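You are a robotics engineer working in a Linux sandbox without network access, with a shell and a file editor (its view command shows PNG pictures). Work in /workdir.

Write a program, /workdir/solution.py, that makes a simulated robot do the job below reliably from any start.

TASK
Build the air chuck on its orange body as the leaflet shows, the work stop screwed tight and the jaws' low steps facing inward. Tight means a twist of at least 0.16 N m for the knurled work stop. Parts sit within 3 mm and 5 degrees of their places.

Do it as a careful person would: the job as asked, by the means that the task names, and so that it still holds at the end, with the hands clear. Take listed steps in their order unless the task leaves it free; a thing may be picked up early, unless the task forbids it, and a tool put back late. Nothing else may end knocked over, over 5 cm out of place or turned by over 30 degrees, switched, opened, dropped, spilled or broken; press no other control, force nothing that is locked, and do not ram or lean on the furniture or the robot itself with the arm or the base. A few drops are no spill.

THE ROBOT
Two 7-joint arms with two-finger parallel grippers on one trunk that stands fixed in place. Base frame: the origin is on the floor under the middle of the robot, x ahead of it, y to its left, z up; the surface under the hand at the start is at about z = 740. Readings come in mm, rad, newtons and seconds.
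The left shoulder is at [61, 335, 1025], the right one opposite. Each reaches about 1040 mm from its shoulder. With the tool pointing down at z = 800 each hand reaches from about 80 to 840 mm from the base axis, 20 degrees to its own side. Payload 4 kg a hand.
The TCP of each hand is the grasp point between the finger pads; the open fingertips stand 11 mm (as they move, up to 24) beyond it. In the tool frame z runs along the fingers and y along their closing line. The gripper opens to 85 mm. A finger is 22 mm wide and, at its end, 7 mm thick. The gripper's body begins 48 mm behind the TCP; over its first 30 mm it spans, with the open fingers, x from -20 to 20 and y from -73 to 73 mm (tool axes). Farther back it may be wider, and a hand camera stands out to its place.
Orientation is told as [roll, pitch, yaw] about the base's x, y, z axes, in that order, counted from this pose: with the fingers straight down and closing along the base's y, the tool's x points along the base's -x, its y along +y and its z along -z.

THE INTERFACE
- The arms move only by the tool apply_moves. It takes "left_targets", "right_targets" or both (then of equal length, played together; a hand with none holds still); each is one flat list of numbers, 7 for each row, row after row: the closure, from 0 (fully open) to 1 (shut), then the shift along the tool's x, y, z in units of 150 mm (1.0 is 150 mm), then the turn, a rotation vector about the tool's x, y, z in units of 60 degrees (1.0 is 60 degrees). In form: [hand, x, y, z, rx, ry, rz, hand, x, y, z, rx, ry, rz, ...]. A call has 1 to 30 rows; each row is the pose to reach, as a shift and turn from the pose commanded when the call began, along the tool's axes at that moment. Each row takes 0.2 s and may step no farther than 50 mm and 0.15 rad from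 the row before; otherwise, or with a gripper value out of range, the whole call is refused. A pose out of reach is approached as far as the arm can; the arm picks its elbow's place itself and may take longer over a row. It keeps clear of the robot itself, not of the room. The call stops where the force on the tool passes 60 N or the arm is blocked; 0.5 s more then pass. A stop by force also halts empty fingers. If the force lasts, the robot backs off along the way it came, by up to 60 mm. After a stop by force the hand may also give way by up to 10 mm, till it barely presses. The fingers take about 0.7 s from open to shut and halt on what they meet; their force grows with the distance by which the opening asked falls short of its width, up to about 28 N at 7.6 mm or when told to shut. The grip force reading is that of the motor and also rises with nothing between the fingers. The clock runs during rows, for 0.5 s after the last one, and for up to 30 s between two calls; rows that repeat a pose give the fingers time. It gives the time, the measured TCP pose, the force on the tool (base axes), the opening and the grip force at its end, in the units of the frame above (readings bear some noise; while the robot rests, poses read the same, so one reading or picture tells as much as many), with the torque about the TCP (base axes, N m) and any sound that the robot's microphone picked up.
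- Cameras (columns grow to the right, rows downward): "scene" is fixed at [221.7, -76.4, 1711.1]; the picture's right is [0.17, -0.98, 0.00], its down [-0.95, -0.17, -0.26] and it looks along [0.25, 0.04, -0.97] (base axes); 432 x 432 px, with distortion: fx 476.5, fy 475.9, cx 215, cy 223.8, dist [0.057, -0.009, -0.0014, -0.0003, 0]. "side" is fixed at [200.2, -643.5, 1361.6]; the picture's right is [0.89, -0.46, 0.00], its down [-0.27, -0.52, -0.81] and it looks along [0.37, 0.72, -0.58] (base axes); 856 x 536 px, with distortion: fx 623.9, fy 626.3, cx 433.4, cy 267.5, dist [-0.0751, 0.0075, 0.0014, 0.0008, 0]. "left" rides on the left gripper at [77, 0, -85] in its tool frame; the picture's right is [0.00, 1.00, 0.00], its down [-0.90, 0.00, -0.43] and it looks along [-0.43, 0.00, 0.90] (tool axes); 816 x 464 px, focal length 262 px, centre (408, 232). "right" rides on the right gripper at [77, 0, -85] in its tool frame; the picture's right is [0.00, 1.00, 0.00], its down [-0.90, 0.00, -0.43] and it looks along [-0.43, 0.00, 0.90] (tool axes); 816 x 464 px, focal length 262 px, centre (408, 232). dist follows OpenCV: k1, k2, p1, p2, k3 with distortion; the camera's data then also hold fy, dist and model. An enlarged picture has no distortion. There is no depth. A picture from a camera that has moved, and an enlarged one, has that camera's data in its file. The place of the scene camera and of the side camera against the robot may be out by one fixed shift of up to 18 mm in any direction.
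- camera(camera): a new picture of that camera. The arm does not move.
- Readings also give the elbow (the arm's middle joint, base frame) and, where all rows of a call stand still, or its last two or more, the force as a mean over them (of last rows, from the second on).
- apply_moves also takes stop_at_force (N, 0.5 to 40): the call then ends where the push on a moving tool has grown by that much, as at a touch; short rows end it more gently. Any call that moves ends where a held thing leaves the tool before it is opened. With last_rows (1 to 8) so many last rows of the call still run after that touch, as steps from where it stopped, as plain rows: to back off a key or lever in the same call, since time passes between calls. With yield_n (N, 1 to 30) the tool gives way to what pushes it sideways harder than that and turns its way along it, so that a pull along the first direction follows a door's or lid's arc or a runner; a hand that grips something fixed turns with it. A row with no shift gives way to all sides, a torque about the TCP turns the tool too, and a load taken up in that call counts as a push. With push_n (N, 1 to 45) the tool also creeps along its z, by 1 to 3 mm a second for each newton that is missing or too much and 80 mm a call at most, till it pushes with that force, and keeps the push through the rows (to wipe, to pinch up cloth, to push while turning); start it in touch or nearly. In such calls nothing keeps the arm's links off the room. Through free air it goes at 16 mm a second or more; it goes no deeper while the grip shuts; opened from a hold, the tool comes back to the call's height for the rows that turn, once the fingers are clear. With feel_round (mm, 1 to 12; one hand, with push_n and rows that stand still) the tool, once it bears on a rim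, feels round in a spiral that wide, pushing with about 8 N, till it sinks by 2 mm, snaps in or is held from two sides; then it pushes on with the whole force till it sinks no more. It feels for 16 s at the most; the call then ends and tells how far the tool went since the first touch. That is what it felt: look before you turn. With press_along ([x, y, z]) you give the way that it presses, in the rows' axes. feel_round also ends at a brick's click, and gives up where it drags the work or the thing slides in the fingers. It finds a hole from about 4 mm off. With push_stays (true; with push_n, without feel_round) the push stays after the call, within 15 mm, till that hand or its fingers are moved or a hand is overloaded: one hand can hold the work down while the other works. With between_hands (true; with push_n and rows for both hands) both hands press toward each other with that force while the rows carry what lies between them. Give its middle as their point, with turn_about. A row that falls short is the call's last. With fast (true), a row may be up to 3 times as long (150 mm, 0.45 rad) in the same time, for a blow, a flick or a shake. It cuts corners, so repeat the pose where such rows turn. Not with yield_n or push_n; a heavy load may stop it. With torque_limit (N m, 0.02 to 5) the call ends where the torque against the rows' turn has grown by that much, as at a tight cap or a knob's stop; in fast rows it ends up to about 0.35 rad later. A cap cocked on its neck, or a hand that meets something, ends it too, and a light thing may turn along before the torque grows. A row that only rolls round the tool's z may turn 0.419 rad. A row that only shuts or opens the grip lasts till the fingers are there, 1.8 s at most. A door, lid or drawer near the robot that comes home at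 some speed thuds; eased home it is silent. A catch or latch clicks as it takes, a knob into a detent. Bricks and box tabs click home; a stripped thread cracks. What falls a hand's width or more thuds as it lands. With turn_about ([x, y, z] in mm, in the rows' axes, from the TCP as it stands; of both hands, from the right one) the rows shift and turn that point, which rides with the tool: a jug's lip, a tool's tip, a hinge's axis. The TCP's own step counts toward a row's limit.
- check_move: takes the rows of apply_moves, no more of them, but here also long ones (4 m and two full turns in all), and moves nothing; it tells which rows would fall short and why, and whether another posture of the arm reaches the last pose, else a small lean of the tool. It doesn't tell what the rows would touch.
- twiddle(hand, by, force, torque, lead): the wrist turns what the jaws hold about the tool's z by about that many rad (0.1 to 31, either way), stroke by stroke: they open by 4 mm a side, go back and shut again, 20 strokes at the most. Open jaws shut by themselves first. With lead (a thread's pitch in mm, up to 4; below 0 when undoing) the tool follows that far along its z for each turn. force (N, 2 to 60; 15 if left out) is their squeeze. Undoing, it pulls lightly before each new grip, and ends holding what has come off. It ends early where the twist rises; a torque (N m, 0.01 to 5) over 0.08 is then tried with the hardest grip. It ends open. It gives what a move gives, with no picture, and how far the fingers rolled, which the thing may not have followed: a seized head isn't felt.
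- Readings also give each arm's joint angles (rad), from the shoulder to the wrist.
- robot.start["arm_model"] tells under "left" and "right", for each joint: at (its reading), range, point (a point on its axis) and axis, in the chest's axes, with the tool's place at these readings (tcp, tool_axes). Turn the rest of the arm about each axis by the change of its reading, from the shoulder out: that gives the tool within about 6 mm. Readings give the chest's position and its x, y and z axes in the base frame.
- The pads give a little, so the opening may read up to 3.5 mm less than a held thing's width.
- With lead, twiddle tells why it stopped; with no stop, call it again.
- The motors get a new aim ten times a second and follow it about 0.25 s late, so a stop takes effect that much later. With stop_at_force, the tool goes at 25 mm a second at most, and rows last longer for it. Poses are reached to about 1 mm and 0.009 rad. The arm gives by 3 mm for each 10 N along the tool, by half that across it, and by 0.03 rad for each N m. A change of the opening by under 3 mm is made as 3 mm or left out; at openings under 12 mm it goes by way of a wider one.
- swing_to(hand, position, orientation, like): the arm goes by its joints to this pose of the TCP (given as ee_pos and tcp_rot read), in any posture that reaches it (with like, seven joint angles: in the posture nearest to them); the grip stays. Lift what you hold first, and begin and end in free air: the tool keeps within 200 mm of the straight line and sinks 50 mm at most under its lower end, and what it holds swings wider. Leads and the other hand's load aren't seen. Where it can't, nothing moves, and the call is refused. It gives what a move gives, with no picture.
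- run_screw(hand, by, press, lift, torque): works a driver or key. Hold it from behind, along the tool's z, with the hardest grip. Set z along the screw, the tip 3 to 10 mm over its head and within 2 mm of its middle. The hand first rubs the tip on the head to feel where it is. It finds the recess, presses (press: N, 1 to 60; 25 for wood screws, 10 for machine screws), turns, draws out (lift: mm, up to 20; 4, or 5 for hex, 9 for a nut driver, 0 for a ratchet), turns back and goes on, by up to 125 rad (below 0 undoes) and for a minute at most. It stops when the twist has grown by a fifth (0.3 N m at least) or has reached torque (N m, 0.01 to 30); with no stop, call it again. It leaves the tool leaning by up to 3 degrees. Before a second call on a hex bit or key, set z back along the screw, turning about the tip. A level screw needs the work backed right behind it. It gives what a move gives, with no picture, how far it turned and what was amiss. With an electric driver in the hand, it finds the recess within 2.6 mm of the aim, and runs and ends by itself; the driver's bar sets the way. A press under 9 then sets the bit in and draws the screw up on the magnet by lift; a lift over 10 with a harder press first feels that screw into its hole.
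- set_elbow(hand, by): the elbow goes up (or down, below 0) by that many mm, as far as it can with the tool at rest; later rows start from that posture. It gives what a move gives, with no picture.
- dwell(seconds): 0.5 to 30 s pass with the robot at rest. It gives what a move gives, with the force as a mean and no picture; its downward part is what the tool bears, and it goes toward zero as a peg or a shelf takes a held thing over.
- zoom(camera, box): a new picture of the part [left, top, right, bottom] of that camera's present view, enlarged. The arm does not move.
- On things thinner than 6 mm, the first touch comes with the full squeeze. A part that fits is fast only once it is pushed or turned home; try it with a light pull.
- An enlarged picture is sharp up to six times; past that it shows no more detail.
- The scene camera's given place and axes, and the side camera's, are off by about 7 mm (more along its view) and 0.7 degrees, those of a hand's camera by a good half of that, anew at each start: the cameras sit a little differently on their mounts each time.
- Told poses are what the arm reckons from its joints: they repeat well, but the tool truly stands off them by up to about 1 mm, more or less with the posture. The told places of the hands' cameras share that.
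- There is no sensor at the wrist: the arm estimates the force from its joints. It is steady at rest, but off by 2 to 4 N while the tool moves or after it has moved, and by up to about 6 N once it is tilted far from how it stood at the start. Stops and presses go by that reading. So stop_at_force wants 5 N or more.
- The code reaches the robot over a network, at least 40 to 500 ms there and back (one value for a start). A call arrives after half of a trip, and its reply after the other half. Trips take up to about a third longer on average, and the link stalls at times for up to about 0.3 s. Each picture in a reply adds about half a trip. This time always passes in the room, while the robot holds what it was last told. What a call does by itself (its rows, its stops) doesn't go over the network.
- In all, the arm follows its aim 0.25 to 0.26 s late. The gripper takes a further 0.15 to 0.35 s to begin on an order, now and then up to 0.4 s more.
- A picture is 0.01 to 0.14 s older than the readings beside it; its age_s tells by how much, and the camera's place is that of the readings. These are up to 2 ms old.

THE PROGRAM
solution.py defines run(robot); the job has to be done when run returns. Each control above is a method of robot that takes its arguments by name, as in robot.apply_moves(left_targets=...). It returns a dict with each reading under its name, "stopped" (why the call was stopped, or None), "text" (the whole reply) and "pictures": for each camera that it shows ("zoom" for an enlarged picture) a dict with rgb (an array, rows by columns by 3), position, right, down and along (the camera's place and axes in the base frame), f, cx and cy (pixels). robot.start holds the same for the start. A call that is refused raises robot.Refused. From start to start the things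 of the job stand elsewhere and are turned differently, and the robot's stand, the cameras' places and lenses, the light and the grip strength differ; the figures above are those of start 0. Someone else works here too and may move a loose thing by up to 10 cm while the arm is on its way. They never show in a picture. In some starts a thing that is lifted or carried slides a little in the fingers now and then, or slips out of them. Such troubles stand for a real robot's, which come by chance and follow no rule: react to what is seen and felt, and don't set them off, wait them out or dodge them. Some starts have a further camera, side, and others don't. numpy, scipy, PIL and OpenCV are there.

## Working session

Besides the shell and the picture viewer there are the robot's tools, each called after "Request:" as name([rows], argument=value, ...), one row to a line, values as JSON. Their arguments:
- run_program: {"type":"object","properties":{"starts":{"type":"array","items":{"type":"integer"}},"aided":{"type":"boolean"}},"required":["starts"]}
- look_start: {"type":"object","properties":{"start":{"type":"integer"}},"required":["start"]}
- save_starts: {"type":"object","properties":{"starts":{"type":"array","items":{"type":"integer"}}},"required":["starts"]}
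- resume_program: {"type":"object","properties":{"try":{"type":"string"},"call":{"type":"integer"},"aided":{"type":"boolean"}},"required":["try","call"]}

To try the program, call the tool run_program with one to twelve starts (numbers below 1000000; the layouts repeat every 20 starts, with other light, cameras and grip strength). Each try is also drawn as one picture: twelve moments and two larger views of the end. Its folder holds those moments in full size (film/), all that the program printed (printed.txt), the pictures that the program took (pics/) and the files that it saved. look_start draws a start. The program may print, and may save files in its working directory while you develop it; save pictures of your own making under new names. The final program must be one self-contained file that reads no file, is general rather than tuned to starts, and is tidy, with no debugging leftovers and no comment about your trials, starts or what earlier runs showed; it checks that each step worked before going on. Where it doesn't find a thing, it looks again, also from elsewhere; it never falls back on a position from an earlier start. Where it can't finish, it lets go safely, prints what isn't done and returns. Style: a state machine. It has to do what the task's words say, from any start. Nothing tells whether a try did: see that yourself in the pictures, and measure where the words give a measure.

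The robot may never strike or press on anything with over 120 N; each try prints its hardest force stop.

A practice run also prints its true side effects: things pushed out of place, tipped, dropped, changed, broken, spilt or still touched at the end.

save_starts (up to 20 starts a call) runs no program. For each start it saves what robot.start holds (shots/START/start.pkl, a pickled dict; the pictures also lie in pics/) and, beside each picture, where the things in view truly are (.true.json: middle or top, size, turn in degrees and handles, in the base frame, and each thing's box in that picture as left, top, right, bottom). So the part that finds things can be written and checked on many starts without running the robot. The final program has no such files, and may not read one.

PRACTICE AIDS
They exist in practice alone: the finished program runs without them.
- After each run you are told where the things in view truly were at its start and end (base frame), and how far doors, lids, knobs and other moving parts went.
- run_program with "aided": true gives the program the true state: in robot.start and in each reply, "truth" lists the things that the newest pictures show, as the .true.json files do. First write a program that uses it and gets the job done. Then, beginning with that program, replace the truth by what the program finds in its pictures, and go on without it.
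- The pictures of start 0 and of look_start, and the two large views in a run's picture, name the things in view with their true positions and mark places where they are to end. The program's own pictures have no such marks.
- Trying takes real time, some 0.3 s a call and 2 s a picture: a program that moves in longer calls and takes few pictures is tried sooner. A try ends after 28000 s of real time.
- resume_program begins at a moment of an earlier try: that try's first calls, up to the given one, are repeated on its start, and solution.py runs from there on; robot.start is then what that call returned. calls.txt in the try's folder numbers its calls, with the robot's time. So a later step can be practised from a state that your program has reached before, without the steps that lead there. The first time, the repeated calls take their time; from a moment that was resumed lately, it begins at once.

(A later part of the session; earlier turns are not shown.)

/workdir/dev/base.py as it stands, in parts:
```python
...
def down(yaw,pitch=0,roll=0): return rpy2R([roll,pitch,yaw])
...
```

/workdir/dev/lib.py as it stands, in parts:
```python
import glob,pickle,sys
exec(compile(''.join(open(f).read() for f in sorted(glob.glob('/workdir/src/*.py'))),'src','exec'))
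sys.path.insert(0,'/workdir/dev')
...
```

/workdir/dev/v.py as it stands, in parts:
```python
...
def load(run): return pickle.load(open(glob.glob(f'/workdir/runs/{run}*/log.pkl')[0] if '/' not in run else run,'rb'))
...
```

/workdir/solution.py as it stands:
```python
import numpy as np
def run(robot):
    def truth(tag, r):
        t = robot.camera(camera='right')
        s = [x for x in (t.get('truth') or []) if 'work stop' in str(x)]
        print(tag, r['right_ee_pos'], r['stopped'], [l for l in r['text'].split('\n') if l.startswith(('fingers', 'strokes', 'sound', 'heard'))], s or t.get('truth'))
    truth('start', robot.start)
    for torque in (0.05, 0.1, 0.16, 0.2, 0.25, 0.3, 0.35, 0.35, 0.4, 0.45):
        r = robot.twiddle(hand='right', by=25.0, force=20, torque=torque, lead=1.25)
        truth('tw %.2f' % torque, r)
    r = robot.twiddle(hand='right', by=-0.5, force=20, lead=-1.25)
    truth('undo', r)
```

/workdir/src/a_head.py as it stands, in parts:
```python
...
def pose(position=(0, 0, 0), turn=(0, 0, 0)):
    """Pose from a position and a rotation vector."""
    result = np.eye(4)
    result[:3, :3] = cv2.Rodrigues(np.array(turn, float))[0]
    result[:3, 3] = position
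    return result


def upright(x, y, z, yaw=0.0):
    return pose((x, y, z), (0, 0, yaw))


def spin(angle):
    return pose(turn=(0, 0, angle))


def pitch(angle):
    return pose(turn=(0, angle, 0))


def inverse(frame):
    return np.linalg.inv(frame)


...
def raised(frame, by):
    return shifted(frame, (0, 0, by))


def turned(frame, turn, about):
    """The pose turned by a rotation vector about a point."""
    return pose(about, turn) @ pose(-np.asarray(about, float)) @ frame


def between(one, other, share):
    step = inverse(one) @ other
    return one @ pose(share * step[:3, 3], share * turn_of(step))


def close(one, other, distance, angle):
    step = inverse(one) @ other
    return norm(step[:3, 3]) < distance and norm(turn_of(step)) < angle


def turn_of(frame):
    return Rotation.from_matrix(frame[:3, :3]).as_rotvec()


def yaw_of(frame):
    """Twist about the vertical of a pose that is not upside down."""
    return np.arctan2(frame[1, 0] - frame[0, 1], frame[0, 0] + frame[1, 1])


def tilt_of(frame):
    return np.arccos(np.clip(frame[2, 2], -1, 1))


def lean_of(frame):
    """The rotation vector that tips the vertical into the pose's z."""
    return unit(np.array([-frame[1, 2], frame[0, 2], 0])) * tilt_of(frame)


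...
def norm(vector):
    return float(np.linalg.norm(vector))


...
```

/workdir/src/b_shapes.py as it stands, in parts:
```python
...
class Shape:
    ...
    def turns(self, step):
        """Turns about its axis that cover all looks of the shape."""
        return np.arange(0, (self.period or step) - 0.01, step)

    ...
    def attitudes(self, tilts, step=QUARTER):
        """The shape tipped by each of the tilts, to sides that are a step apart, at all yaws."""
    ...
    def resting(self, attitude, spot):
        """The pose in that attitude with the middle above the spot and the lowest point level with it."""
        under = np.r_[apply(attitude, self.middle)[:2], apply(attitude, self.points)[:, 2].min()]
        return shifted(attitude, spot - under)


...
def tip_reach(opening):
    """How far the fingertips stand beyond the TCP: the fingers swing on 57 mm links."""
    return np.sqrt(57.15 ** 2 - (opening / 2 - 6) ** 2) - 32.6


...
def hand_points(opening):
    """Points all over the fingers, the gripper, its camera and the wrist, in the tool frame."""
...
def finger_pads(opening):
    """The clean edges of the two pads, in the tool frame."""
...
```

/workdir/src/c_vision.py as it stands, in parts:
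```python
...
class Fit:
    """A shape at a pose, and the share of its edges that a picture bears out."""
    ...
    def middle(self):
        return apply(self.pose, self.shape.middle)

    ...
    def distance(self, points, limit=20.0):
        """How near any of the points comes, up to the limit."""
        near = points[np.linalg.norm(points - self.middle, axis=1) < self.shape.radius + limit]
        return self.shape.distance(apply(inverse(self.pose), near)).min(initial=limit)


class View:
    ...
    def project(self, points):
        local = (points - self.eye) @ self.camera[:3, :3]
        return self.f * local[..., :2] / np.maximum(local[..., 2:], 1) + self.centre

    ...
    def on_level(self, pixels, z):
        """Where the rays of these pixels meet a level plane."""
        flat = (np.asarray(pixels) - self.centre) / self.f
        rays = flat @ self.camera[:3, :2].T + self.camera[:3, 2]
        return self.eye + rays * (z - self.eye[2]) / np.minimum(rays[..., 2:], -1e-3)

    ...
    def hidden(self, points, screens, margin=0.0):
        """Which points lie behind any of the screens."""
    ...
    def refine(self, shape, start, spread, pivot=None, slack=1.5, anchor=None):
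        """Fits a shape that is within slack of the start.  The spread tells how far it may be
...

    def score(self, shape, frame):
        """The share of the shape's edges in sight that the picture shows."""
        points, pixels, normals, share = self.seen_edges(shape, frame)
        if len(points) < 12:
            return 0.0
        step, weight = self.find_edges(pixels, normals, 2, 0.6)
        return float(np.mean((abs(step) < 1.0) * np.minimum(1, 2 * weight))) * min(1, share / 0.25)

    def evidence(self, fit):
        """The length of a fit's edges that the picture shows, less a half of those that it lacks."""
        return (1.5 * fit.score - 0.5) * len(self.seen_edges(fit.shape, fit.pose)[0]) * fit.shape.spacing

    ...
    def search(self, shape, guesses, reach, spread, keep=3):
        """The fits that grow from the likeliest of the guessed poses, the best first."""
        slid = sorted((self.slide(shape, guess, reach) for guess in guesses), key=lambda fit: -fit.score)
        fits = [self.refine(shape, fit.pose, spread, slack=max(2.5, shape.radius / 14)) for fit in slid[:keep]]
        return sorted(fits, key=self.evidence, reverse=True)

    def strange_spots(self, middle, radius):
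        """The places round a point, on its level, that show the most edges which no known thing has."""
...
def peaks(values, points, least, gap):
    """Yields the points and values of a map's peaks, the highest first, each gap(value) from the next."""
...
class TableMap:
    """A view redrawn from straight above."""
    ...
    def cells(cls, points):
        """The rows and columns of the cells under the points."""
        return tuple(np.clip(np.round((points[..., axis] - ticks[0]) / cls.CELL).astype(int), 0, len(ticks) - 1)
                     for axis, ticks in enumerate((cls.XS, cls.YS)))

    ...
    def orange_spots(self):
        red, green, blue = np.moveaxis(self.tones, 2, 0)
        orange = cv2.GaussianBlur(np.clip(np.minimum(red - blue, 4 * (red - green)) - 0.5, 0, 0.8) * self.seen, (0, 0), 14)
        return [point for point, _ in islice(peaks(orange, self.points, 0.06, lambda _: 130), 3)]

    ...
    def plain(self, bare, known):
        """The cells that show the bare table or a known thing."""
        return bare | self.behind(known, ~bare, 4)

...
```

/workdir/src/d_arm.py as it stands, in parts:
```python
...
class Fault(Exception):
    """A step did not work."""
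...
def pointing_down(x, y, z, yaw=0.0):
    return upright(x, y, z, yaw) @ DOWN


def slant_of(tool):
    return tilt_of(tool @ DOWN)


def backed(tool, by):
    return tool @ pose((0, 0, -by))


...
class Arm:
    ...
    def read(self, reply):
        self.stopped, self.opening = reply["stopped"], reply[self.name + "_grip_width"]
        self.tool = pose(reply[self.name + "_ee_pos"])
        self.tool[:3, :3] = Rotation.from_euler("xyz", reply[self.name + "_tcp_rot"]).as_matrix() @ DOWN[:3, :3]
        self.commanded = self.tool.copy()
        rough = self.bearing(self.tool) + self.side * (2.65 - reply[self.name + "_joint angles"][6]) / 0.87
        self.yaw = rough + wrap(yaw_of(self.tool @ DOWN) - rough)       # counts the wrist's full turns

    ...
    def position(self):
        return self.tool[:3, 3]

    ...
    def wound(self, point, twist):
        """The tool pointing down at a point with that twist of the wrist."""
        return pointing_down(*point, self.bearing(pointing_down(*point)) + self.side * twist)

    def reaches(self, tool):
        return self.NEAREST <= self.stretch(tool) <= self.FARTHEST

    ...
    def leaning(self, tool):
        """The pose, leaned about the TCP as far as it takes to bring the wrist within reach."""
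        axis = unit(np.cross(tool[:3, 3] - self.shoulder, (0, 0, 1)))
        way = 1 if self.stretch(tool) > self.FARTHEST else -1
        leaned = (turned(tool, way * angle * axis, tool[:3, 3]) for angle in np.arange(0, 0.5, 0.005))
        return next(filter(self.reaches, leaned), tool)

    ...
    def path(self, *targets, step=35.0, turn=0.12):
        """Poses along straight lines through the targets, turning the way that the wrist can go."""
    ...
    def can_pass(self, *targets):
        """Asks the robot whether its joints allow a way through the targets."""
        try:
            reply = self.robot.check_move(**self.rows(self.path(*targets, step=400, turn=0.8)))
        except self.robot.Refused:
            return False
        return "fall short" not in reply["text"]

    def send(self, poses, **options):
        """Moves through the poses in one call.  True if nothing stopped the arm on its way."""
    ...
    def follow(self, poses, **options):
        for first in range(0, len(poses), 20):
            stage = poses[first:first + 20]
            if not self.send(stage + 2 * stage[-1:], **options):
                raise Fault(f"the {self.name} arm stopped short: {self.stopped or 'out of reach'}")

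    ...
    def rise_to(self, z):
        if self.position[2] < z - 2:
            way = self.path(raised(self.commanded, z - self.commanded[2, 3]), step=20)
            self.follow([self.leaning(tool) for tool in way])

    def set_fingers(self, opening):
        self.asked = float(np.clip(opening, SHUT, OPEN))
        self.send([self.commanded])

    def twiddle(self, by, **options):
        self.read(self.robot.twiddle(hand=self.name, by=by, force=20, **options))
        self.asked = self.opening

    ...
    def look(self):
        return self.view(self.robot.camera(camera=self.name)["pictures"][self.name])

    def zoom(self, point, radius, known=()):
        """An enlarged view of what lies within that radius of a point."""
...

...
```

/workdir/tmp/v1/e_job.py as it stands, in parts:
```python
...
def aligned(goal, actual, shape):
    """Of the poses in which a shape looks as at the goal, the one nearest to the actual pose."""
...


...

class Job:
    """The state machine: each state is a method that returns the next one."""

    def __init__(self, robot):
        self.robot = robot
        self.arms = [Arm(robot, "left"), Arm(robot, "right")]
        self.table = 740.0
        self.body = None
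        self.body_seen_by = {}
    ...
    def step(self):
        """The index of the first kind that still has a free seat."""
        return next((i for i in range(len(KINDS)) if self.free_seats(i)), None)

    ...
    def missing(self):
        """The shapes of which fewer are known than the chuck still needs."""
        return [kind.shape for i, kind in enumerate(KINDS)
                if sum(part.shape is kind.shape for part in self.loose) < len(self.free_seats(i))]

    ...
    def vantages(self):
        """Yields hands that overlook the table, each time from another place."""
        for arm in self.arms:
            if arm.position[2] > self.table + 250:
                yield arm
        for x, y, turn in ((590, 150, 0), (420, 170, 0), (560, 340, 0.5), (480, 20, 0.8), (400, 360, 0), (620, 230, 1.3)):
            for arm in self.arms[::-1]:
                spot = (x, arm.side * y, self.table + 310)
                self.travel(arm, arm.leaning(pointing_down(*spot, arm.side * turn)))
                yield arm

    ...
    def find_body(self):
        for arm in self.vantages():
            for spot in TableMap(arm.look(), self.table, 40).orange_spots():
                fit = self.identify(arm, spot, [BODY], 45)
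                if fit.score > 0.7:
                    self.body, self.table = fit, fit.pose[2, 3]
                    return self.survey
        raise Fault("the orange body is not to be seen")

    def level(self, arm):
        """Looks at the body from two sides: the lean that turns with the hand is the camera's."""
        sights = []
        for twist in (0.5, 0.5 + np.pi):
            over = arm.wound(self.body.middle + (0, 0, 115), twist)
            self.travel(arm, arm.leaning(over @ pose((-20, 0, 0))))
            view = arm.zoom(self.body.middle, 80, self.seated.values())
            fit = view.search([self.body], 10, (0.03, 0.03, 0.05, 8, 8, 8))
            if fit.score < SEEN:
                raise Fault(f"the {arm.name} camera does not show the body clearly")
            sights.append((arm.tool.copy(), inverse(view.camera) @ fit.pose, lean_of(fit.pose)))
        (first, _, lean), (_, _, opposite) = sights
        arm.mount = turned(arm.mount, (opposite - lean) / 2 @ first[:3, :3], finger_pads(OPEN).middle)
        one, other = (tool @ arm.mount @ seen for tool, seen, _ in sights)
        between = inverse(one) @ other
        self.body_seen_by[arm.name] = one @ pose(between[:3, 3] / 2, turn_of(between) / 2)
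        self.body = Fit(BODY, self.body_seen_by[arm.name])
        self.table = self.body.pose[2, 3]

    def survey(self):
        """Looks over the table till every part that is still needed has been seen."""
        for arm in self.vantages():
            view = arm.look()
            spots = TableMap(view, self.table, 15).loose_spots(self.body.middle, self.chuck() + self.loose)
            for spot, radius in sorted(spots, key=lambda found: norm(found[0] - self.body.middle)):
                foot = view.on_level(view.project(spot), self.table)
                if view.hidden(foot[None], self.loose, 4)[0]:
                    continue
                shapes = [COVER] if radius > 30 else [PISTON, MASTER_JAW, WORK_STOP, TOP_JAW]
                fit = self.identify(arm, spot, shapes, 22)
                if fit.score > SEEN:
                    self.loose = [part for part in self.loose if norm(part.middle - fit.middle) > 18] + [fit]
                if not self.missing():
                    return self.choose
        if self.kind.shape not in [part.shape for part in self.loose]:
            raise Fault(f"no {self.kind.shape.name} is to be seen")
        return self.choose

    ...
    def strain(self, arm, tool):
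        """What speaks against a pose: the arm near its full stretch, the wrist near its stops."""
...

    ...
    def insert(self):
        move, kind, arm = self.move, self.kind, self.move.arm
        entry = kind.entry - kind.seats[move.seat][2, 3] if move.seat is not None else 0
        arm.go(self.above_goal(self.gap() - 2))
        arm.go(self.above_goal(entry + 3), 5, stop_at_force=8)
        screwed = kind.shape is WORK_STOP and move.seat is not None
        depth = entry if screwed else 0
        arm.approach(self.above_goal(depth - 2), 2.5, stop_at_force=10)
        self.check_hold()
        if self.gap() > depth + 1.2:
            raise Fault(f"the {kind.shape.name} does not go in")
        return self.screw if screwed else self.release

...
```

```bash
cd /workdir && python3 - <<'EOF'
s=open('/workdir/src/c_vision.py').read()
s=s.replace('''    def score(self, shape, frame):
''','''    def confirm(self, shape, starts, spread, pivot=None):
        """Fits a shape from one start after another, till the picture bears it out well."""
        fits = []
        for start in starts:
            fits.append(self.refine(shape, start, spread, pivot, slack=2.5))
            if fits[-1].score > 0.72:
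                break
        return max(fits, key=lambda fit: fit.score)

    def score(self, shape, frame):
''')
open('/workdir/src/c_vision.py','w').write(s)
EOF
rm src/e_job.py
cat > src/e_plan.py <<'EOF'


# ---------------------------------------------------------------------------------- planning

@dataclass
class Kind:
    """A kind of part and how it is put in.  Heights on the chuck count from the table."""
    shape: Shape
    width: float        # between the pads
    tips: float         # fingertips above the part's foot
    grips: int          # ways round in which the fingers take it
    seats: list         # in the body's frame
    entry: float        # height of the part's foot where it meets the chuck
    hover: float        # height of the part's foot for the last look


def jaw_seats(radius, height):
    return [spin(k * TAU / 3) @ pose((radius, 0, height)) for k in range(3)]


KINDS = [Kind(PISTON, 20, 19.5, 12, [upright(0, 0, 30)], 77.3, 92),
         Kind(MASTER_JAW, 14, 18.5, 2, jaw_seats(JAW_CIRCLE, 30), 46, 62),
         Kind(COVER, 33.8, 15.5, 6, [upright(0, 0, 46)], 67, 92),
         Kind(WORK_STOP, 32, 3.5, 12, [upright(0, 0, 70)], 77.3, 92),
         Kind(TOP_JAW, 18, 9, 2, jaw_seats(JAW_CIRCLE + 3, 60), 68, 96)]


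class Bench:
    """What is known of the table and the things on it."""

    def __init__(self):
        self.table = 740.0
        self.body = None
        self.loose = []
        self.seated = {}            # (index of the kind, index of the seat): fit
        self.plain = np.zeros((len(TableMap.XS), len(TableMap.YS)), bool)       # seen to hold nothing unknown

    @property
    def step(self):
        """The index of the first kind that still has a free seat."""
        return next((step for step in range(len(KINDS)) if self.free_seats(step)), None)

    @property
    def kind(self):
        return KINDS[self.step]

    def free_seats(self, step):
        return [seat for seat in range(len(KINDS[step].seats)) if (step, seat) not in self.seated]

    def chuck(self):
        return [self.body, *self.seated.values()] if self.body else []

    def things(self, but=None):
        return [thing for thing in self.chuck() + self.loose if thing is not but]

    def missing(self):
        """The shapes of which fewer are known than the chuck still needs."""
        return [kind.shape for step, kind in enumerate(KINDS)
                if sum(part.shape is kind.shape for part in self.loose) < len(self.free_seats(step))]

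    def forget(self, point, radius):
        self.loose = [part for part in self.loose if norm((part.middle - point)[:2]) > radius]

    def standing(self, part):
        return tilt_of(part.pose) < 0.05 and part.pose[2, 3] < self.table + 5

    def on_chuck(self, part):
        return np.linalg.norm((part.points - self.body.middle)[:, :2], axis=1).min() < BODY.solids[1].hx

    def room(self, points, but=None):
        """How near the points come to any thing."""
        return min(thing.distance(points) for thing in self.things(but))

    def bears(self, part):
        """Whether a part so placed rests on the table or the chuck, and sinks into neither."""
        gap = min(part.points[:, 2].min() - self.table, *[thing.distance(part.points) for thing in self.chuck()])
        return abs(gap) < 4

    def skyline(self, points):
        """How high anything may stand under each of the points."""
        heights = np.full(len(points), self.table + 40)
        for thing in self.things():
            over = np.linalg.norm(points[:, :2] - thing.middle[:2], axis=1) < thing.shape.radius + 12
            heights[over] = np.maximum(heights[over], thing.points[:, 2].max())
        return heights


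@dataclass
class Move:
    """Taking one part with one hand, to a seat or (seat None) to a spot on the table."""
    arm: Arm
    part: Fit
    grip: np.ndarray            # the tool in the part's frame
    width: float                # between the pads
    margin: float               # room for each finger
    cost: float
    goal: np.ndarray = None
    seat: int = None
    tries: int = 0

    @property
    def grasp(self):
        return self.part.pose @ self.grip

    @property
    def held(self):
        return Fit(self.part.shape, self.arm.tool @ inverse(self.grip))

    def holds(self):
        return self.arm.asked == SHUT and -5 < self.arm.opening - self.width < 2.5

    def above_goal(self, height):
        return self.goal @ pose((0, 0, height)) @ self.grip if self.seat is not None else raised(self.goal @ self.grip, height)

    def gap(self):
        """How far the held part is above its goal."""
        return self.held.pose[2, 3] - self.goal[2, 3]


class Planner:
    """Finds and ranks the ways to bring a part nearer to its seat."""
    STEEPEST = 0.95             # slant of the tool

    def __init__(self, bench, arms):
        self.bench, self.arms = bench, arms
        self.unknown, self.inland = TableMap.depth(~bench.plain), TableMap.depth(bench.plain)

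    def moves(self, parts):
        """Yields moves straight to a seat first, then those that stand a part up or bring it within reach."""
        yield from sorted((move for part in parts for move in self.seatings(part)), key=lambda move: move.cost)
        pickups = sorted((found for part in parts for found in self.regrips(part)), key=lambda found: found[0].cost)
        for pickup, quarters in islice(pickups, 60):
            yield from islice(self.set_downs(pickup, quarters), 2)

    def judge(self, arm, tool, width, part, lift=45):
        """The cost of a pose of the hand, infinite if it can't be taken, and the room round the hand."""
        if slant_of(tool) > self.STEEPEST or not (arm.reaches(tool) and arm.reaches(raised(tool, lift))):
            return np.inf, 0
        points = apply(tool, hand_points(round(width)))
        heights = points[:, 2] - self.bench.table
        room = self.bench.room(points, but=part) if heights.min() > 1.5 else 0
        overhang = max(0, (self.unknown[TableMap.cells(points)] - 0.4 * heights).max())
        return (0.5 * max(0, 12 - room) + overhang / 3 + arm.strain(tool) if room > 1 else np.inf), room

    def pickups(self, part, grip, width):
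        for arm in self.arms:
            cost, room = self.judge(arm, part.pose @ grip, width, part)
            if cost < np.inf:
                yield Move(arm, part, grip, width, float(np.clip(room / 2, 2, 6)), cost)

    def carriage(self, move, goal):
        """The cost of the way from where the part is to its goal."""
        return 0.25 * abs(move.arm.twist(goal @ move.grip) - move.arm.twist(move.grasp)) + norm((goal - move.part.pose)[:2, 3]) / 300

    def seatings(self, part):
        bench, kind = self.bench, self.bench.kind
        goals = [(seat, bench.body.pose @ kind.seats[seat] @ spin(turn)) for seat in bench.free_seats(bench.step)
                 for turn in np.arange(0, TAU - 0.01, kind.shape.period or TAU / 12)]
        goals = [(seat, goal) for seat, goal in goals if in_seat(part, goal, kind)] or goals
        for turn in np.arange(kind.grips) * TAU / kind.grips:
            grip = pointing_down(0, 0, kind.tips + tip_reach(kind.width), turn)
            for move, (seat, goal) in product(self.pickups(part, grip, kind.width), goals):
                cost, _ = self.judge(move.arm, goal @ grip, kind.width, part, bench.table + kind.hover + 8 - goal[2, 3])
                if cost < np.inf:
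                    yield replace(move, goal=goal, seat=seat, cost=move.cost + cost + self.carriage(move, goal))

    @staticmethod
    def faces(part):
        """Yields the pairs of faces that the pads can take: their middle, their distance and points all over one."""
        level = np.arctan2(part.pose[2, 1], part.pose[2, 0])
        for prism in part.shape.solids:
            if prism.hy is None:
                sides = [(level + k * TAU / 12, prism.hx, 4) for k in range(12)]
            else:
                sides = [(k * QUARTER, *[(prism.hy, prism.hx), (prism.hx, prism.hy)][k % 2]) for k in range(4)]
            rise = (prism.z1 - prism.z0) / 2
            for turn, half, breadth in sides:
                site = prism.frame @ upright(0, 0, prism.z0 + rise, turn)
                if 6 < half < 30 and abs((part.pose @ site)[2, 1]) < 0.75:
                    face = list(product(np.arange(0.5 - breadth, breadth), [0], np.arange(0.5 - rise, rise)))
                    yield site, 2 * half, apply(site, face)

    @staticmethod
    def attitude(grip, quarters):
        """The part tipped by so many quarter turns about the closing line, which lies level."""
        return pitch(-quarters * QUARTER) @ spin(-np.arctan2(-grip[0, 1], grip[1, 1]))

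    def regrips(self, part):
        """Yields pickups, each with the quarter turns from upright in which it can set the part down."""
        shape = part.shape
        for (site, width, face), angle in product(self.faces(part), np.arange(-24, 24) * TAU / 48):
            if slant_of(part.pose @ site @ pitch(angle) @ DOWN) > self.STEEPEST:
                continue
            tip, best = tip_reach(width), {}
            for depth, aside in product((10, 6, 2, -2), (0, -5, 5)):
                grip = site @ pitch(angle) @ DOWN @ pose((aside, 0, depth - tip))
                x, _, z = apply(inverse(grip), face).T
                area = np.sum((abs(x) < 10) & (z < tip - 1))
                hand = apply(grip, hand_points(round(width + 3)))
                if area < 45 or Fit(shape, np.eye(4)).distance(hand) < 0.9:
                    continue
                for move, quarters in product(self.pickups(part, grip, width), range(-2, 3)):
                    slant = abs(angle - quarters * QUARTER)
                    lowest = apply(shape.resting(self.attitude(grip, quarters), np.zeros(3)), hand)[:, 2].min()
                    cost = move.cost + 100 * abs(quarters) + 4 * slant + 600 / area + 6 / max(lowest, 1)
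                    key = move.arm, quarters
                    if slant < self.STEEPEST and lowest > 1.5 and (key not in best or cost < best[key].cost):
                        best[key] = replace(move, cost=cost)
            yield from ((move, quarters) for (_, quarters), move in best.items())

    def clear_spots(self, part, arms):
        """The roomiest spots on the table that the arms reach with ease."""
        bench = self.bench
        spots = np.stack(np.meshgrid(TableMap.XS[::6], TableMap.YS[::6], bench.table, indexing="ij"), -1)[:, :, 0]
        gaps = np.min([np.linalg.norm(spots - thing.middle, axis=2) - thing.shape.radius for thing in bench.things(part)]
                      + [self.inland[::6, ::6]], axis=0) - part.shape.radius
        merit = np.minimum(gaps, 90) + 200 - np.linalg.norm(spots - (part.middle + bench.body.middle) / 2, axis=2) / 8
        for arm in arms:
            merit -= np.maximum(0, abs(np.linalg.norm((spots - arm.shoulder)[..., :2], axis=2) - 490) - 130)
        return [spot for spot, _ in islice(peaks(merit * (gaps > 8), spots, 0, lambda _: 45), 8)]

    def set_downs(self, move, quarters):
        """The ways to set a held part on the table, the best first for the hand that takes it next."""
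        shape, attitude = move.part.shape, self.attitude(move.grip, quarters)
        taker = move.arm if quarters else min(self.arms, key=lambda arm: norm(arm.shoulder - self.bench.body.middle))
        slant = -np.sign(quarters) * QUARTER / 2
        found = []
        for spot, yaw in product(self.clear_spots(move.part, (move.arm, taker)), np.arange(16) * TAU / 16):
            goal = shape.resting(spin(yaw) @ attitude, spot)
            cost, _ = self.judge(move.arm, goal @ move.grip, move.width, move.part)
            if cost < np.inf:
                retake = upright(*spot[:2], spot[2] + 20, yaw) @ pitch(slant) @ backed(DOWN, tip_reach(move.width))
                later = min(self.judge(taker, retake @ spin(turn), move.width, move.part)[0] for turn in (0, np.pi))
                found.append(replace(move, goal=goal, seat=None, cost=cost + min(later, 60) + self.carriage(move, goal)))
        return sorted(found, key=lambda move: move.cost)


def in_seat(part, goal, kind):
    """Whether a part stands in that seat, or straight above it on what leads into it."""
    miss = inverse(goal) @ kind.shape.aligned(part.pose, goal)
    lead = kind.entry - kind.seats[0][2, 3]
    return norm(miss[:2, 3]) < 2.5 and miss[2, 3] < lead + 2 and tilt_of(miss) < 0.07 and abs(yaw_of(miss)) < 0.07
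EOF
cat > src/f_job.py <<'EOF'


# --------------------------------------------------------------------------------------- job

THREAD_PITCH = 1.25
TIGHTENING = (0.3, 0.25, 0.21)      # N m, the lower ones where the fingers slip; the task asks for 0.16
SEEN = 0.55                         # share of its edges by which a thing counts as seen
PATIENCE = 30                       # setbacks before the job is given up
RESTING_TILTS = np.radians((0, 90, 104, 154, 180))
ALL_TILTS = np.radians(np.arange(0, 181, 15))
STANDING = (0.005, 0.005, 0.3, 15, 15, 2)       # how far a fit may turn and shift from its guess
LYING = (0.15, 0.15, 0.3, 15, 15, 8)


class Job:
    """The state machine: each state is a method that returns the next one, or raises a Fault."""

    def __init__(self, robot):
        self.robot = robot
        self.arms = [Arm(robot, "left"), Arm(robot, "right")]
        self.bench = Bench()
        self.body_seen_by = {}
        self.move = None
        self.setbacks = 0
        self.stalls, self.tight = 0, False          # of the work stop

    def run(self):
        state = self.calibrate
        while state:
            if self.setbacks > PATIENCE:
                state = self.give_up
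            try:
                state = state()
            except (Fault, self.robot.Refused) as fault:
                print(f"Setback in {state.__name__}: {fault}")
                self.setbacks += 1
                state = self.recover

    # getting about

    def make_way_for(self, arm):
        """Takes the other hand up and aside."""
        other = self.arms[arm is self.arms[0]]
        rest = np.array([400, other.side * 400, self.bench.table + 290])
        if norm(other.position - rest) > 60:
            other.rise_to(self.bench.table + 180)
            other.go(other.wound(rest, np.clip(other.twist(other.tool), 0.5, 3.5)), 45)

    def travel(self, arm, target, load=None):
        """Up, across and down, no higher than it takes to clear what stands on the table."""
        self.make_way_for(arm)
        points = hand_points(round(max(arm.asked, arm.opening)))
        if load:
            points = np.vstack([points, apply(inverse(arm.tool), load.points)])
        way = [arm.commanded, *arm.path(target)]
        levels = np.array([tool[2, 3] + max(0, (self.bench.skyline(hand) + 12 - hand[:, 2]).max())
                           for tool, hand in ((tool, apply(tool, points)) for tool in way)])
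        apart = abs(np.arange(len(way)) - np.arange(len(way))[:, None])
        levels = (levels - 28 * np.maximum(apart - 1, 0)).max(1)
        arm.rise_to(levels[0])
        arm.follow([arm.leaning(raised(tool, level - tool[2, 3])) for tool, level in zip(way[1:], levels[1:])])
        if levels[-1] > target[2, 3] + 1:
            arm.go(target, 10, stop_at_force=10)

    def overlook(self, arm, x, y, twist=0.5):
        self.travel(arm, arm.leaning(arm.wound((x, y, self.bench.table + 310), twist)))

    def vantages(self):
        """Yields hands that overlook the table, each time from another place."""
        for arm in sorted(self.arms, key=lambda arm: abs(arm.position[1])):
            if arm.position[2] > self.bench.table + 250:
                yield arm
        for x, y, twist in ((590, 150, 0.4), (420, 170, 0.4), (560, 340, 0.5), (480, 20, 1.4), (400, 360, 0.1), (620, 230, 2.5)):
            for arm in self.arms[::-1]:
                self.overlook(arm, x, arm.side * y, twist)
                yield arm

    # finding parts

    def identify(self, arm, spot, shapes, searches):
        """Notes the part, of any of the shapes, that lies at a spot.  Each search tells the tilts to try."""
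        bench = self.bench
        view = arm.zoom(spot + (0, 0, 15), max(shape.radius for shape in shapes) + 24, bench.chuck())
        fits = []
        for tilts, step in searches:
            for shape in shapes:
                guesses = [shape.resting(attitude, spot) for attitude in shape.attitudes(tilts, step)]
                spread = LYING if len(tilts) > 1 else STANDING
                fits += view.search(shape, guesses, 22, spread, keep=min(3 + len(guesses) // 25, 30))
            best = max(filter(bench.bears, fits), key=view.evidence, default=None)
            if best and best.score > (0.75 if (tilts, step) is not searches[-1] else SEEN):
                break
        if best and best.score > SEEN and all(norm(best.middle - part.middle) > 8 for part in bench.chuck()[1:]):
            bench.loose = [part for part in bench.loose if norm(part.middle - best.middle) > 14] + [best]

    def search_table(self, arm):
        bench, chart = self.bench, TableMap(arm.look(), self.bench.table, 15)
        bare = chart.bare(bench.body.middle)
        searches = [(RESTING_TILTS, QUARTER), (ALL_TILTS, 0.3)] if self.setbacks else [([0], QUARTER)]
        blots = chart.blots(chart.plain(bare, bench.things()))
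        for spot, radius in sorted(blots, key=lambda blot: norm(blot[0] - bench.body.middle)):
            foot = chart.view.on_level(chart.view.project(spot), bench.table)
            shapes = [shape for shape in bench.missing() if (shape is COVER) == (radius > 30)]
            if shapes and not chart.view.hidden(foot[None], bench.loose, 4)[0]:
                self.identify(arm, np.r_[spot[:2], bench.table], shapes, searches)
        bench.plain |= chart.plain(bare, bench.things())

    def search_chuck(self, arm):
        """Looks for a part that has come to lie on the chuck or against it."""
        bench = self.bench
        top = bench.body.pose[:3, 3] + (0, 0, 48)
        for spot in arm.zoom(top, 115, bench.things()).strange_spots(top + (0, 0, 15), 100):
            if bench.kind.shape in bench.missing():
                self.identify(arm, spot - (0, 0, 15), [bench.kind.shape], [(RESTING_TILTS, QUARTER), (ALL_TILTS, 0.3)])

    # states: getting ready

    def calibrate(self):
        for arm in self.arms:
            if arm.mount is arm.told_mount:
                if self.setbacks:
                    self.overlook(arm, 380 + 50 * (self.setbacks % 4), arm.side * 200)
                arm.calibrate()
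        return self.find_body

    def find_body(self):
        bench = self.bench
        for arm in self.vantages():
            for spot in TableMap(arm.look(), bench.table, 40).orange_spots():
                view = arm.zoom(spot, BODY.radius + 45)
                guesses = [upright(*spot[:2], bench.table, turn) for turn in BODY.turns(0.2)]
                fit = view.search(BODY, guesses, 45, (*STANDING[:5], 10))[0]
                if fit.score > 0.7:
                    bench.body, bench.table = fit, fit.pose[2, 3]
                    return self.survey
        raise Fault("the orange body is not to be seen")

    def survey(self):
        """Looks over the table till every part that is still needed has been seen."""
        bench = self.bench
        for arm in self.vantages():
            self.search_table(arm)
            if self.body_seen_by and bench.kind.shape in bench.missing() and norm((arm.position - bench.body.middle)[:2]) < 220:
                self.search_chuck(arm)
            if not bench.missing():
                break
        if not any(part.shape is bench.kind.shape for part in bench.loose):
            self.setbacks += PATIENCE // 4
            raise Fault(f"no {bench.kind.shape.name} is to be seen")
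        return self.choose

    def level(self):
        """Looks at the body from two sides: the lean that turns with the hand is the camera's."""
        bench, sights = self.bench, []
        arm = next(arm for arm in self.arms if arm not in self.body_seen_by)
        for twist in (0.5, 0.5 + np.pi):
            self.travel(arm, arm.leaning(arm.wound(bench.body.middle + (0, 0, 115), twist) @ pose((-20, 0, 0))))
            view = arm.zoom(bench.body.middle, 80)
            fit = view.search(BODY, [bench.body.pose], 10, (0.03, 0.03, 0.05, 8, 8, 8))[0]
            if fit.score < 0.45:
                raise Fault(f"the {arm.name} camera does not show the body clearly")
            sights.append((arm.tool.copy(), inverse(view.camera) @ fit.pose, lean_of(fit.pose)))
        (first, _, lean), (_, _, opposite) = sights
        arm.mount = turned(arm.mount, (opposite - lean) / 2 @ first[:3, :3], finger_pads(OPEN).middle)
        self.body_seen_by[arm] = between(*(tool @ arm.mount @ seen for tool, seen, _ in sights), 0.5)
        bench.body, bench.table = Fit(BODY, self.body_seen_by[arm]), self.body_seen_by[arm][2, 3]
        return self.choose

    def choose(self):
        """Decides which part to take next, with which hand, and where to."""
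        bench = self.bench
        if len(self.body_seen_by) < len(self.arms):
            return self.level
        if bench.step is None:
            return self.inspect
        parts = [part for part in bench.loose if part.shape is bench.kind.shape]
        if not parts:
            return self.survey
        moves = Planner(bench, self.arms).moves(list(filter(bench.on_chuck, parts)) or parts)
        self.move = next(filter(self.possible, moves), None)
        if not self.move:
            bench.loose = [part for part in bench.loose if part.shape is not bench.kind.shape]
            self.setbacks += PATIENCE // 4
            raise Fault(f"no {bench.kind.shape.name} can be taken where it lies")
        self.setbacks += self.move.seat is None and not bench.standing(self.move.part)
        return self.pick

    def possible(self, move):
        """Slanted poses can run a joint to its end, so the robot is asked about them."""
        grasp, place = move.grasp, move.goal @ move.grip
        if max(slant_of(grasp), slant_of(place)) < 0.1:
            return True
        self.make_way_for(move.arm)
        return move.arm.can_pass(backed(grasp, 50), grasp, raised(grasp, 60), raised(place, 60), place, backed(place, 50))

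    # states: handling a part

    def clear_of(self, part, tool):
        """The tool drawn back along its fingers till their tips are above the part."""
        top = max(part.points[:, 2].max(), self.bench.table + 40)
        return backed(tool, min((top + 14 - tool[2, 3]) / -tool[2, 2] + tip_reach(0), 65))

    def pick(self):
        """Looks at the part from close above, and takes it."""
        move, bench, arm, shape = self.move, self.bench, self.move.arm, self.move.part.shape
        arm.asked = move.width + 2 * move.margin
        above = pointing_down(*move.grasp[:3, 3], yaw_of(move.grasp @ DOWN))
        self.travel(arm, arm.leaning(self.clear_of(move.part, above)))
        bench.forget(move.part.middle, 1)
        view = arm.zoom(move.part.middle, shape.radius + 8, bench.chuck())
        fit = view.search(shape, [move.part.pose], 12, STANDING if bench.standing(move.part) else LYING)[0]
        if fit.score < SEEN:
            raise Fault(f"the {shape.name} is no longer where it was")
        move.part = Fit(shape, shape.aligned(fit.pose, move.part.pose))
        arm.go(self.clear_of(move.part, move.grasp), stop_at_force=15)
        arm.go(move.grasp, 5, stop_at_force=8)
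        arm.set_fingers(SHUT)
        self.check_hold()
        if move.seat is not None and in_seat(move.part, move.goal, bench.kind):
            move.goal = shape.aligned(move.goal, move.part.pose)
            return self.screw if shape is WORK_STOP else self.insert
        return self.carry

    def check_hold(self):
        if not self.move.holds():
            raise Fault(f"the fingers do not hold the {self.move.part.shape.name}")

    def carry(self):
        move = self.move
        height = 25 if move.seat is None else self.bench.table + self.bench.kind.hover - move.goal[2, 3]
        self.travel(move.arm, move.above_goal(height), move.held)
        self.check_hold()
        return self.set_down if move.seat is None else self.aim

    def measure_hold(self):
        """Finds how the part sits between the pads, where it may have slid or swung."""
        move, arm, shape = self.move, self.move.arm, self.move.part.shape
        view = arm.zoom(move.held.middle, shape.radius + 8)
        pads = arm.tool @ pose((0, 0, tip_reach(move.width) - 6))
        starts = (pads @ pose((0, 0, slide), (0, swing, 0)) @ inverse(pads) @ move.held.pose
                  for swing, slide in product((0, -0.2, 0.2), (0, 3, 6)))
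        fit = view.confirm(shape, starts, (0.01, 0.1, 0.02, 3, 0.5, 3), pads)
        if fit.score > SEEN:
            move.grip = inverse(fit.pose) @ arm.tool
        return fit.score > SEEN

    def set_down(self):
        move = self.move
        self.measure_hold()
        move.arm.go(move.above_goal(12))
        move.arm.send(move.arm.path(move.above_goal(-1.5), step=3), stop_at_force=6)
        self.check_hold()
        self.let_go()
        self.bench.loose.append(Fit(move.part.shape, move.goal))
        self.move = None
        return self.choose

    def aim(self):
        """Measures the part in the fingers and the chuck below it with the same camera, and lines them up."""
        move, bench, arm, kind = self.move, self.bench, self.move.arm, self.bench.kind
        if not self.measure_hold():
            raise Fault(f"the {kind.shape.name} is not to be seen in the fingers")
        view = arm.zoom(bench.body.middle, 75, [move.held, *bench.seated.values()])
        body = view.refine(BODY, self.body_seen_by[arm], (0.002, 0.002, 0.002, 0.7, 0.7, 0.4), slack=2)
        move.goal = kind.shape.aligned(body.pose @ kind.seats[move.seat], move.held.pose)
        if bench.room(apply(move.above_goal(0), hand_points(round(move.width)))) < 0:
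            raise Fault(f"the {kind.shape.name} sits askew in the fingers")
        arm.go(move.above_goal(move.gap() - 2))
        arm.go(move.above_goal(kind.entry - kind.seats[move.seat][2, 3] + 3), 5, stop_at_force=8)
        return self.insert

    def insert(self):
        """Lowers the part into its seat, or the work stop onto its stud."""
        move, kind = self.move, self.bench.kind
        depth = kind.entry - kind.seats[move.seat][2, 3] if kind.shape is WORK_STOP else 0
        way = move.arm.path(move.above_goal(depth - 2), step=2.5)
        move.arm.send(way + 2 * way[-1:], stop_at_force=10)
        self.check_hold()
        if move.gap() > depth + 1.2:
            raise Fault(f"the {kind.shape.name} does not go in")
        return self.screw if kind.shape is WORK_STOP else self.release

    def screw(self):
        """Turns the work stop down as far as one call goes; takes it off again if it will not run."""
        move = self.move
        if self.stalls >= 2 and move.gap() > 1.5:
            self.stalls = 0
            move.arm.twiddle(-31.0, lead=-THREAD_PITCH)
            move.arm.set_fingers(SHUT)
            return self.carry
        move.part = move.held
        move.arm.twiddle(25.0, torque=TIGHTENING[min(self.stalls, 2)], lead=THREAD_PITCH)
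        self.tight = "torque asked for" in (move.arm.stopped or "")
        return self.release

    def let_go(self):
        move, arm = self.move, self.move.arm
        arm.set_fingers(max(arm.opening, move.width + 6))
        arm.go(self.clear_of(Fit(move.part.shape, move.goal), arm.commanded), 10)

    def release(self):
        self.let_go()
        return self.check

    def see_seated(self, arm, shape, seat, known):
        """The part as it is seen in its seat, or some way above it."""
        view = arm.zoom(apply(seat, shape.middle), shape.radius + 8, known)
        starts = (raised(seat, height) for height in (0, 2.5, 5, 7.5))
        fit = view.confirm(shape, starts, (0.05, 0.05, 0.05, 2, 2, 2))
        if fit.score < SEEN:
            raise Fault(f"the {shape.name} is not to be seen in its place")
        return fit

    def check(self):
        """Looks whether the part is home.  If it is not, it counts as loose where it stands."""
        move, bench, shape = self.move, self.bench, self.move.part.shape
        fit = self.see_seated(move.arm, shape, move.goal, bench.chuck())
        if close(shape.aligned(fit.pose, move.goal), move.goal, 1.8, 0.06) and (self.tight or shape is not WORK_STOP):
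            bench.seated[bench.step, move.seat] = Fit(shape, move.goal)
        else:
            stalled = shape is not WORK_STOP or fit.pose[2, 3] > move.part.pose[2, 3] - 0.8
            self.stalls += stalled and shape is WORK_STOP
            self.setbacks += stalled
            bench.loose.append(fit)
        self.move = None
        return self.choose

    # states: trouble, and the end

    def recover(self):
        """Tries again with a part that is still held; else looks afresh at what lies round the hand."""
        move, bench = self.move, self.bench
        if not bench.body:
            return self.calibrate
        if not move:
            return self.survey
        if move.holds():
            move.tries += 1
            if move.tries >= 3:
                ways = Planner(bench, self.arms).set_downs(replace(move, part=move.held, tries=0), 0)
                self.move = ways[self.setbacks % len(ways[:4])] if ways else move
            return self.carry
        self.move, arm = None, move.arm
        bench.forget(arm.position, 110)
        arm.set_fingers(max(arm.opening, move.width) + 6)
        arm.go(backed(arm.commanded, 15), 5)
        self.overlook(arm, *arm.position[:2])
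        return self.survey

    def inspect(self):
        """A last look at the parts on top of the finished chuck."""
        bench = self.bench
        arm = min(self.arms, key=lambda arm: norm(arm.position - bench.body.middle))
        self.travel(arm, arm.leaning(arm.wound(bench.body.middle + (0, 0, 190), np.clip(arm.twist(arm.tool), 0.5, 5.5))))
        for key, part in list(bench.seated.items()):
            if part.shape in (WORK_STOP, TOP_JAW):
                del bench.seated[key]
                fit = self.see_seated(arm, part.shape, part.pose, bench.chuck())
                if not close(part.shape.aligned(fit.pose, part.pose), part.pose, 3, 0.08):
                    raise Fault(f"the {part.shape.name} has left its place")
                bench.seated[key] = part
        return self.finish

    def finish(self):
        for arm in self.arms:
            self.make_way_for(arm)
        print("The chuck is built: all parts are in their places and the work stop is tight.")

    def give_up(self):
        """Sets down what is held, takes the hands away and tells what is left to do."""
        for arm in self.arms:
            try:
                if arm.asked == SHUT and arm.opening > 2:
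                    drop = self.bench.table + 15 - arm.position[2]
                    arm.send(arm.path(raised(arm.commanded, drop), step=10)[:30], stop_at_force=8)
                arm.set_fingers(arm.opening + 8)
                arm.rise_to(self.bench.table + 200)
            except (Fault, self.robot.Refused) as fault:
                print(f"The {arm.name} hand could not be taken away: {fault}")
        left = [f"{len(seats)} x {kind.shape.name}" for step, kind in enumerate(KINDS) if (seats := self.bench.free_seats(step))]
        print("Not done. Still to be put in or made fast:", ", ".join(left) or "nothing, but the last look failed")


def run(robot):
    Job(robot).run()
EOF
cat > dev/trace.py <<'EOF'
# ---- development tracing (not part of the final program)
import pickle, time, builtins
np.set_printoptions(precision=2, suppress=True, linewidth=200)
_LOG = []
_STATE = ['']
_TRACE = []
def _tr(*a): _TRACE.append(' '.join(map(str, a)))
def print(*a):
    _tr('!!', *a); builtins.print(*a)
def _wrap(cls, name, after):
    f = getattr(cls, name)
    def g(self, *a, **k):
        r = f(self, *a, **k); after(self, r, *a, **k); return r
    g.__name__ = name
    setattr(cls, name, g)
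_SKIP = ('left_', 'right_', 'chest', 'clock', 'left joints allow', 'right joints allow')
def _read(s, r, reply):
    h = s.name
    _tr('   %s t%.1f' % (h[0], reply['clock']), s.position, 'yaw%.3f' % s.yaw, 'lean', (1000 * lean_of(s.tool @ DOWN)[:2]).round(), 'w', s.opening, reply[h + '_grip_force'], 'F', reply[h + '_ft_force'], 'q567', np.array(reply[h + '_joint angles'][4:]),
          [l for l in reply['text'].split('\n') if l and not l.startswith(_SKIP)] or '')
_wrap(Arm, 'read', _read)
_wrap(Arm, 'can_pass', lambda s, r, *t: _tr('      can_pass', s.name, r, 'slants %.2f %.2f' % (slant_of(t[1]), slant_of(t[4])), t[4][:3, 3]))
def _view(s, v, picture, known=()):
    v.tag = len(_LOG)
    _LOG.append(dict(pic={k: x for k, x in picture.items() if k != 'rgb'}, png=cv2.imencode('.png', picture['rgb'])[1], camera=v.camera, arm=s.name, tool=s.tool.copy(), opening=s.opening, state=_STATE[0], fits=[], screens=[(f.shape.name, f.pose) for f in v.screens], table=_JOB[0].bench.table if _JOB else 740))
_wrap(Arm, 'view', _view)
_JOB = []
_wrap(Job, '__init__', lambda s, r, robot: _JOB.append(s))
_DEPTH = [0]
def _fitlog(name):
    f = getattr(View, name)
    def g(self, *a, **k):
        _DEPTH[0] += 1
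        try: res = f(self, *a, **k)
        finally: _DEPTH[0] -= 1
        if not _DEPTH[0] and hasattr(self, 'tag'):
            r = res[0] if name == 'search' else res
            nm = getattr(r.shape, 'name', 'pads'); start = a[1] if name == 'refine' else None
            _LOG[self.tag]['fits'].append((nm, r.pose, r.score, start))
            fr = r.pose @ DOWN if nm == 'pads' else r.pose
            _tr('      #%d %s %.2f ev%.0f' % (self.tag, nm, r.score, self.evidence(r)), r.middle, 'yaw %.1f tilt %.1f' % (np.degrees(yaw_of(fr)), np.degrees(tilt_of(fr))),
                  *(('d', (r.pose - start)[:3, 3], np.degrees(turn_of(r.pose @ inverse(start)))) if start is not None else ()))
        return res
    setattr(View, name, g)
_fitlog('refine'); _fitlog('search'); _fitlog('confirm')
def _hold(f):
    def g(self):
        before = self.move.grip.copy(); r = f(self); d = inverse(self.move.grip) @ before
        _tr('      hold', r, 'shift', (inverse(self.move.grip) - inverse(before))[:3, 3], 'turn', np.degrees(turn_of(d)))
        return r
    return g
Job.measure_hold = _hold(Job.measure_hold)
def _state(name):
    f = getattr(Job, name)
    def g(self, *a, **k):
        _STATE[0] = name
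        m = self.move
        _tr('==', name, (m.arm.name, m.part.shape.name, m.seat, 'cost %.1f margin %.1f w %.0f slants %.0f %.0f' % (m.cost, m.margin, m.width, np.degrees(slant_of(m.grasp)), np.degrees(slant_of(m.goal @ m.grip)))) if m and name == 'pick' else '', 'cpu %.0f' % time.process_time())
        try: return f(self, *a, **k)
        finally:
            if self.move and name in ('insert', 'screw'): _tr('      gap %.2f' % self.move.gap(), 'miss', (inverse(self.move.goal) @ self.move.held.pose)[:2, 3])
    g.__name__ = name
    setattr(Job, name, g)
for _n in _STATES: _state(_n)
_run = run
def run(robot):
    try: _run(robot)
    finally:
        pickle.dump(_LOG, open('log.pkl', 'wb')); open('trace.txt', 'w').write('\n'.join(_TRACE) + '\n')
EOF
cat > dev/build.py <<'EOF'
import glob,sys,re
src=''.join(open(f).read() for f in sorted(glob.glob('/workdir/src/*.py')))
src=re.sub(r'\n{4,}','\n\n\n',src)
if 'final' not in sys.argv:
    job=src[src.index('class Job'):]
    states=sorted(set(re.findall(r'self\.(\w+)',' '.join(re.findall(r'(?:return|state =) (self\.\w+(?: if .* else self\.\w+)?)\n',job))))&set(re.findall(r'def (\w+)\(self\):',job)))
    src+='\n\n_STATES = %r\n'%states+open('/workdir/dev/trace.py').read()
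    for f in sys.argv[1:]: src+='\n\n'+open(f).read()
    print(states)
open('/workdir/solution.py','w').write(src)
compile(src,'solution.py','exec'); print(len(src.split('\n')),'lines')
EOF
python3 dev/build.py; python3 -m pyflakes solution.py 2>&1 | head; sed -i "s/return View(pic,l\['camera'\],\[Fit.*/sc=l['screens']; return View(pic,l['camera'],[Fit(gripper(l['opening']),p) for n,p in sc if n=='gripper'],[Fit(SH[n],p) for n,p in sc if n in SH])/" dev/v.py
```

```text
['aim', 'calibrate', 'carry', 'check', 'choose', 'find_body', 'finish', 'give_up', 'insert', 'inspect', 'level', 'pick', 'recover', 'release', 'screw', 'set_down', 'survey']
1514 lines
python3.13: No module named pyflakes
```

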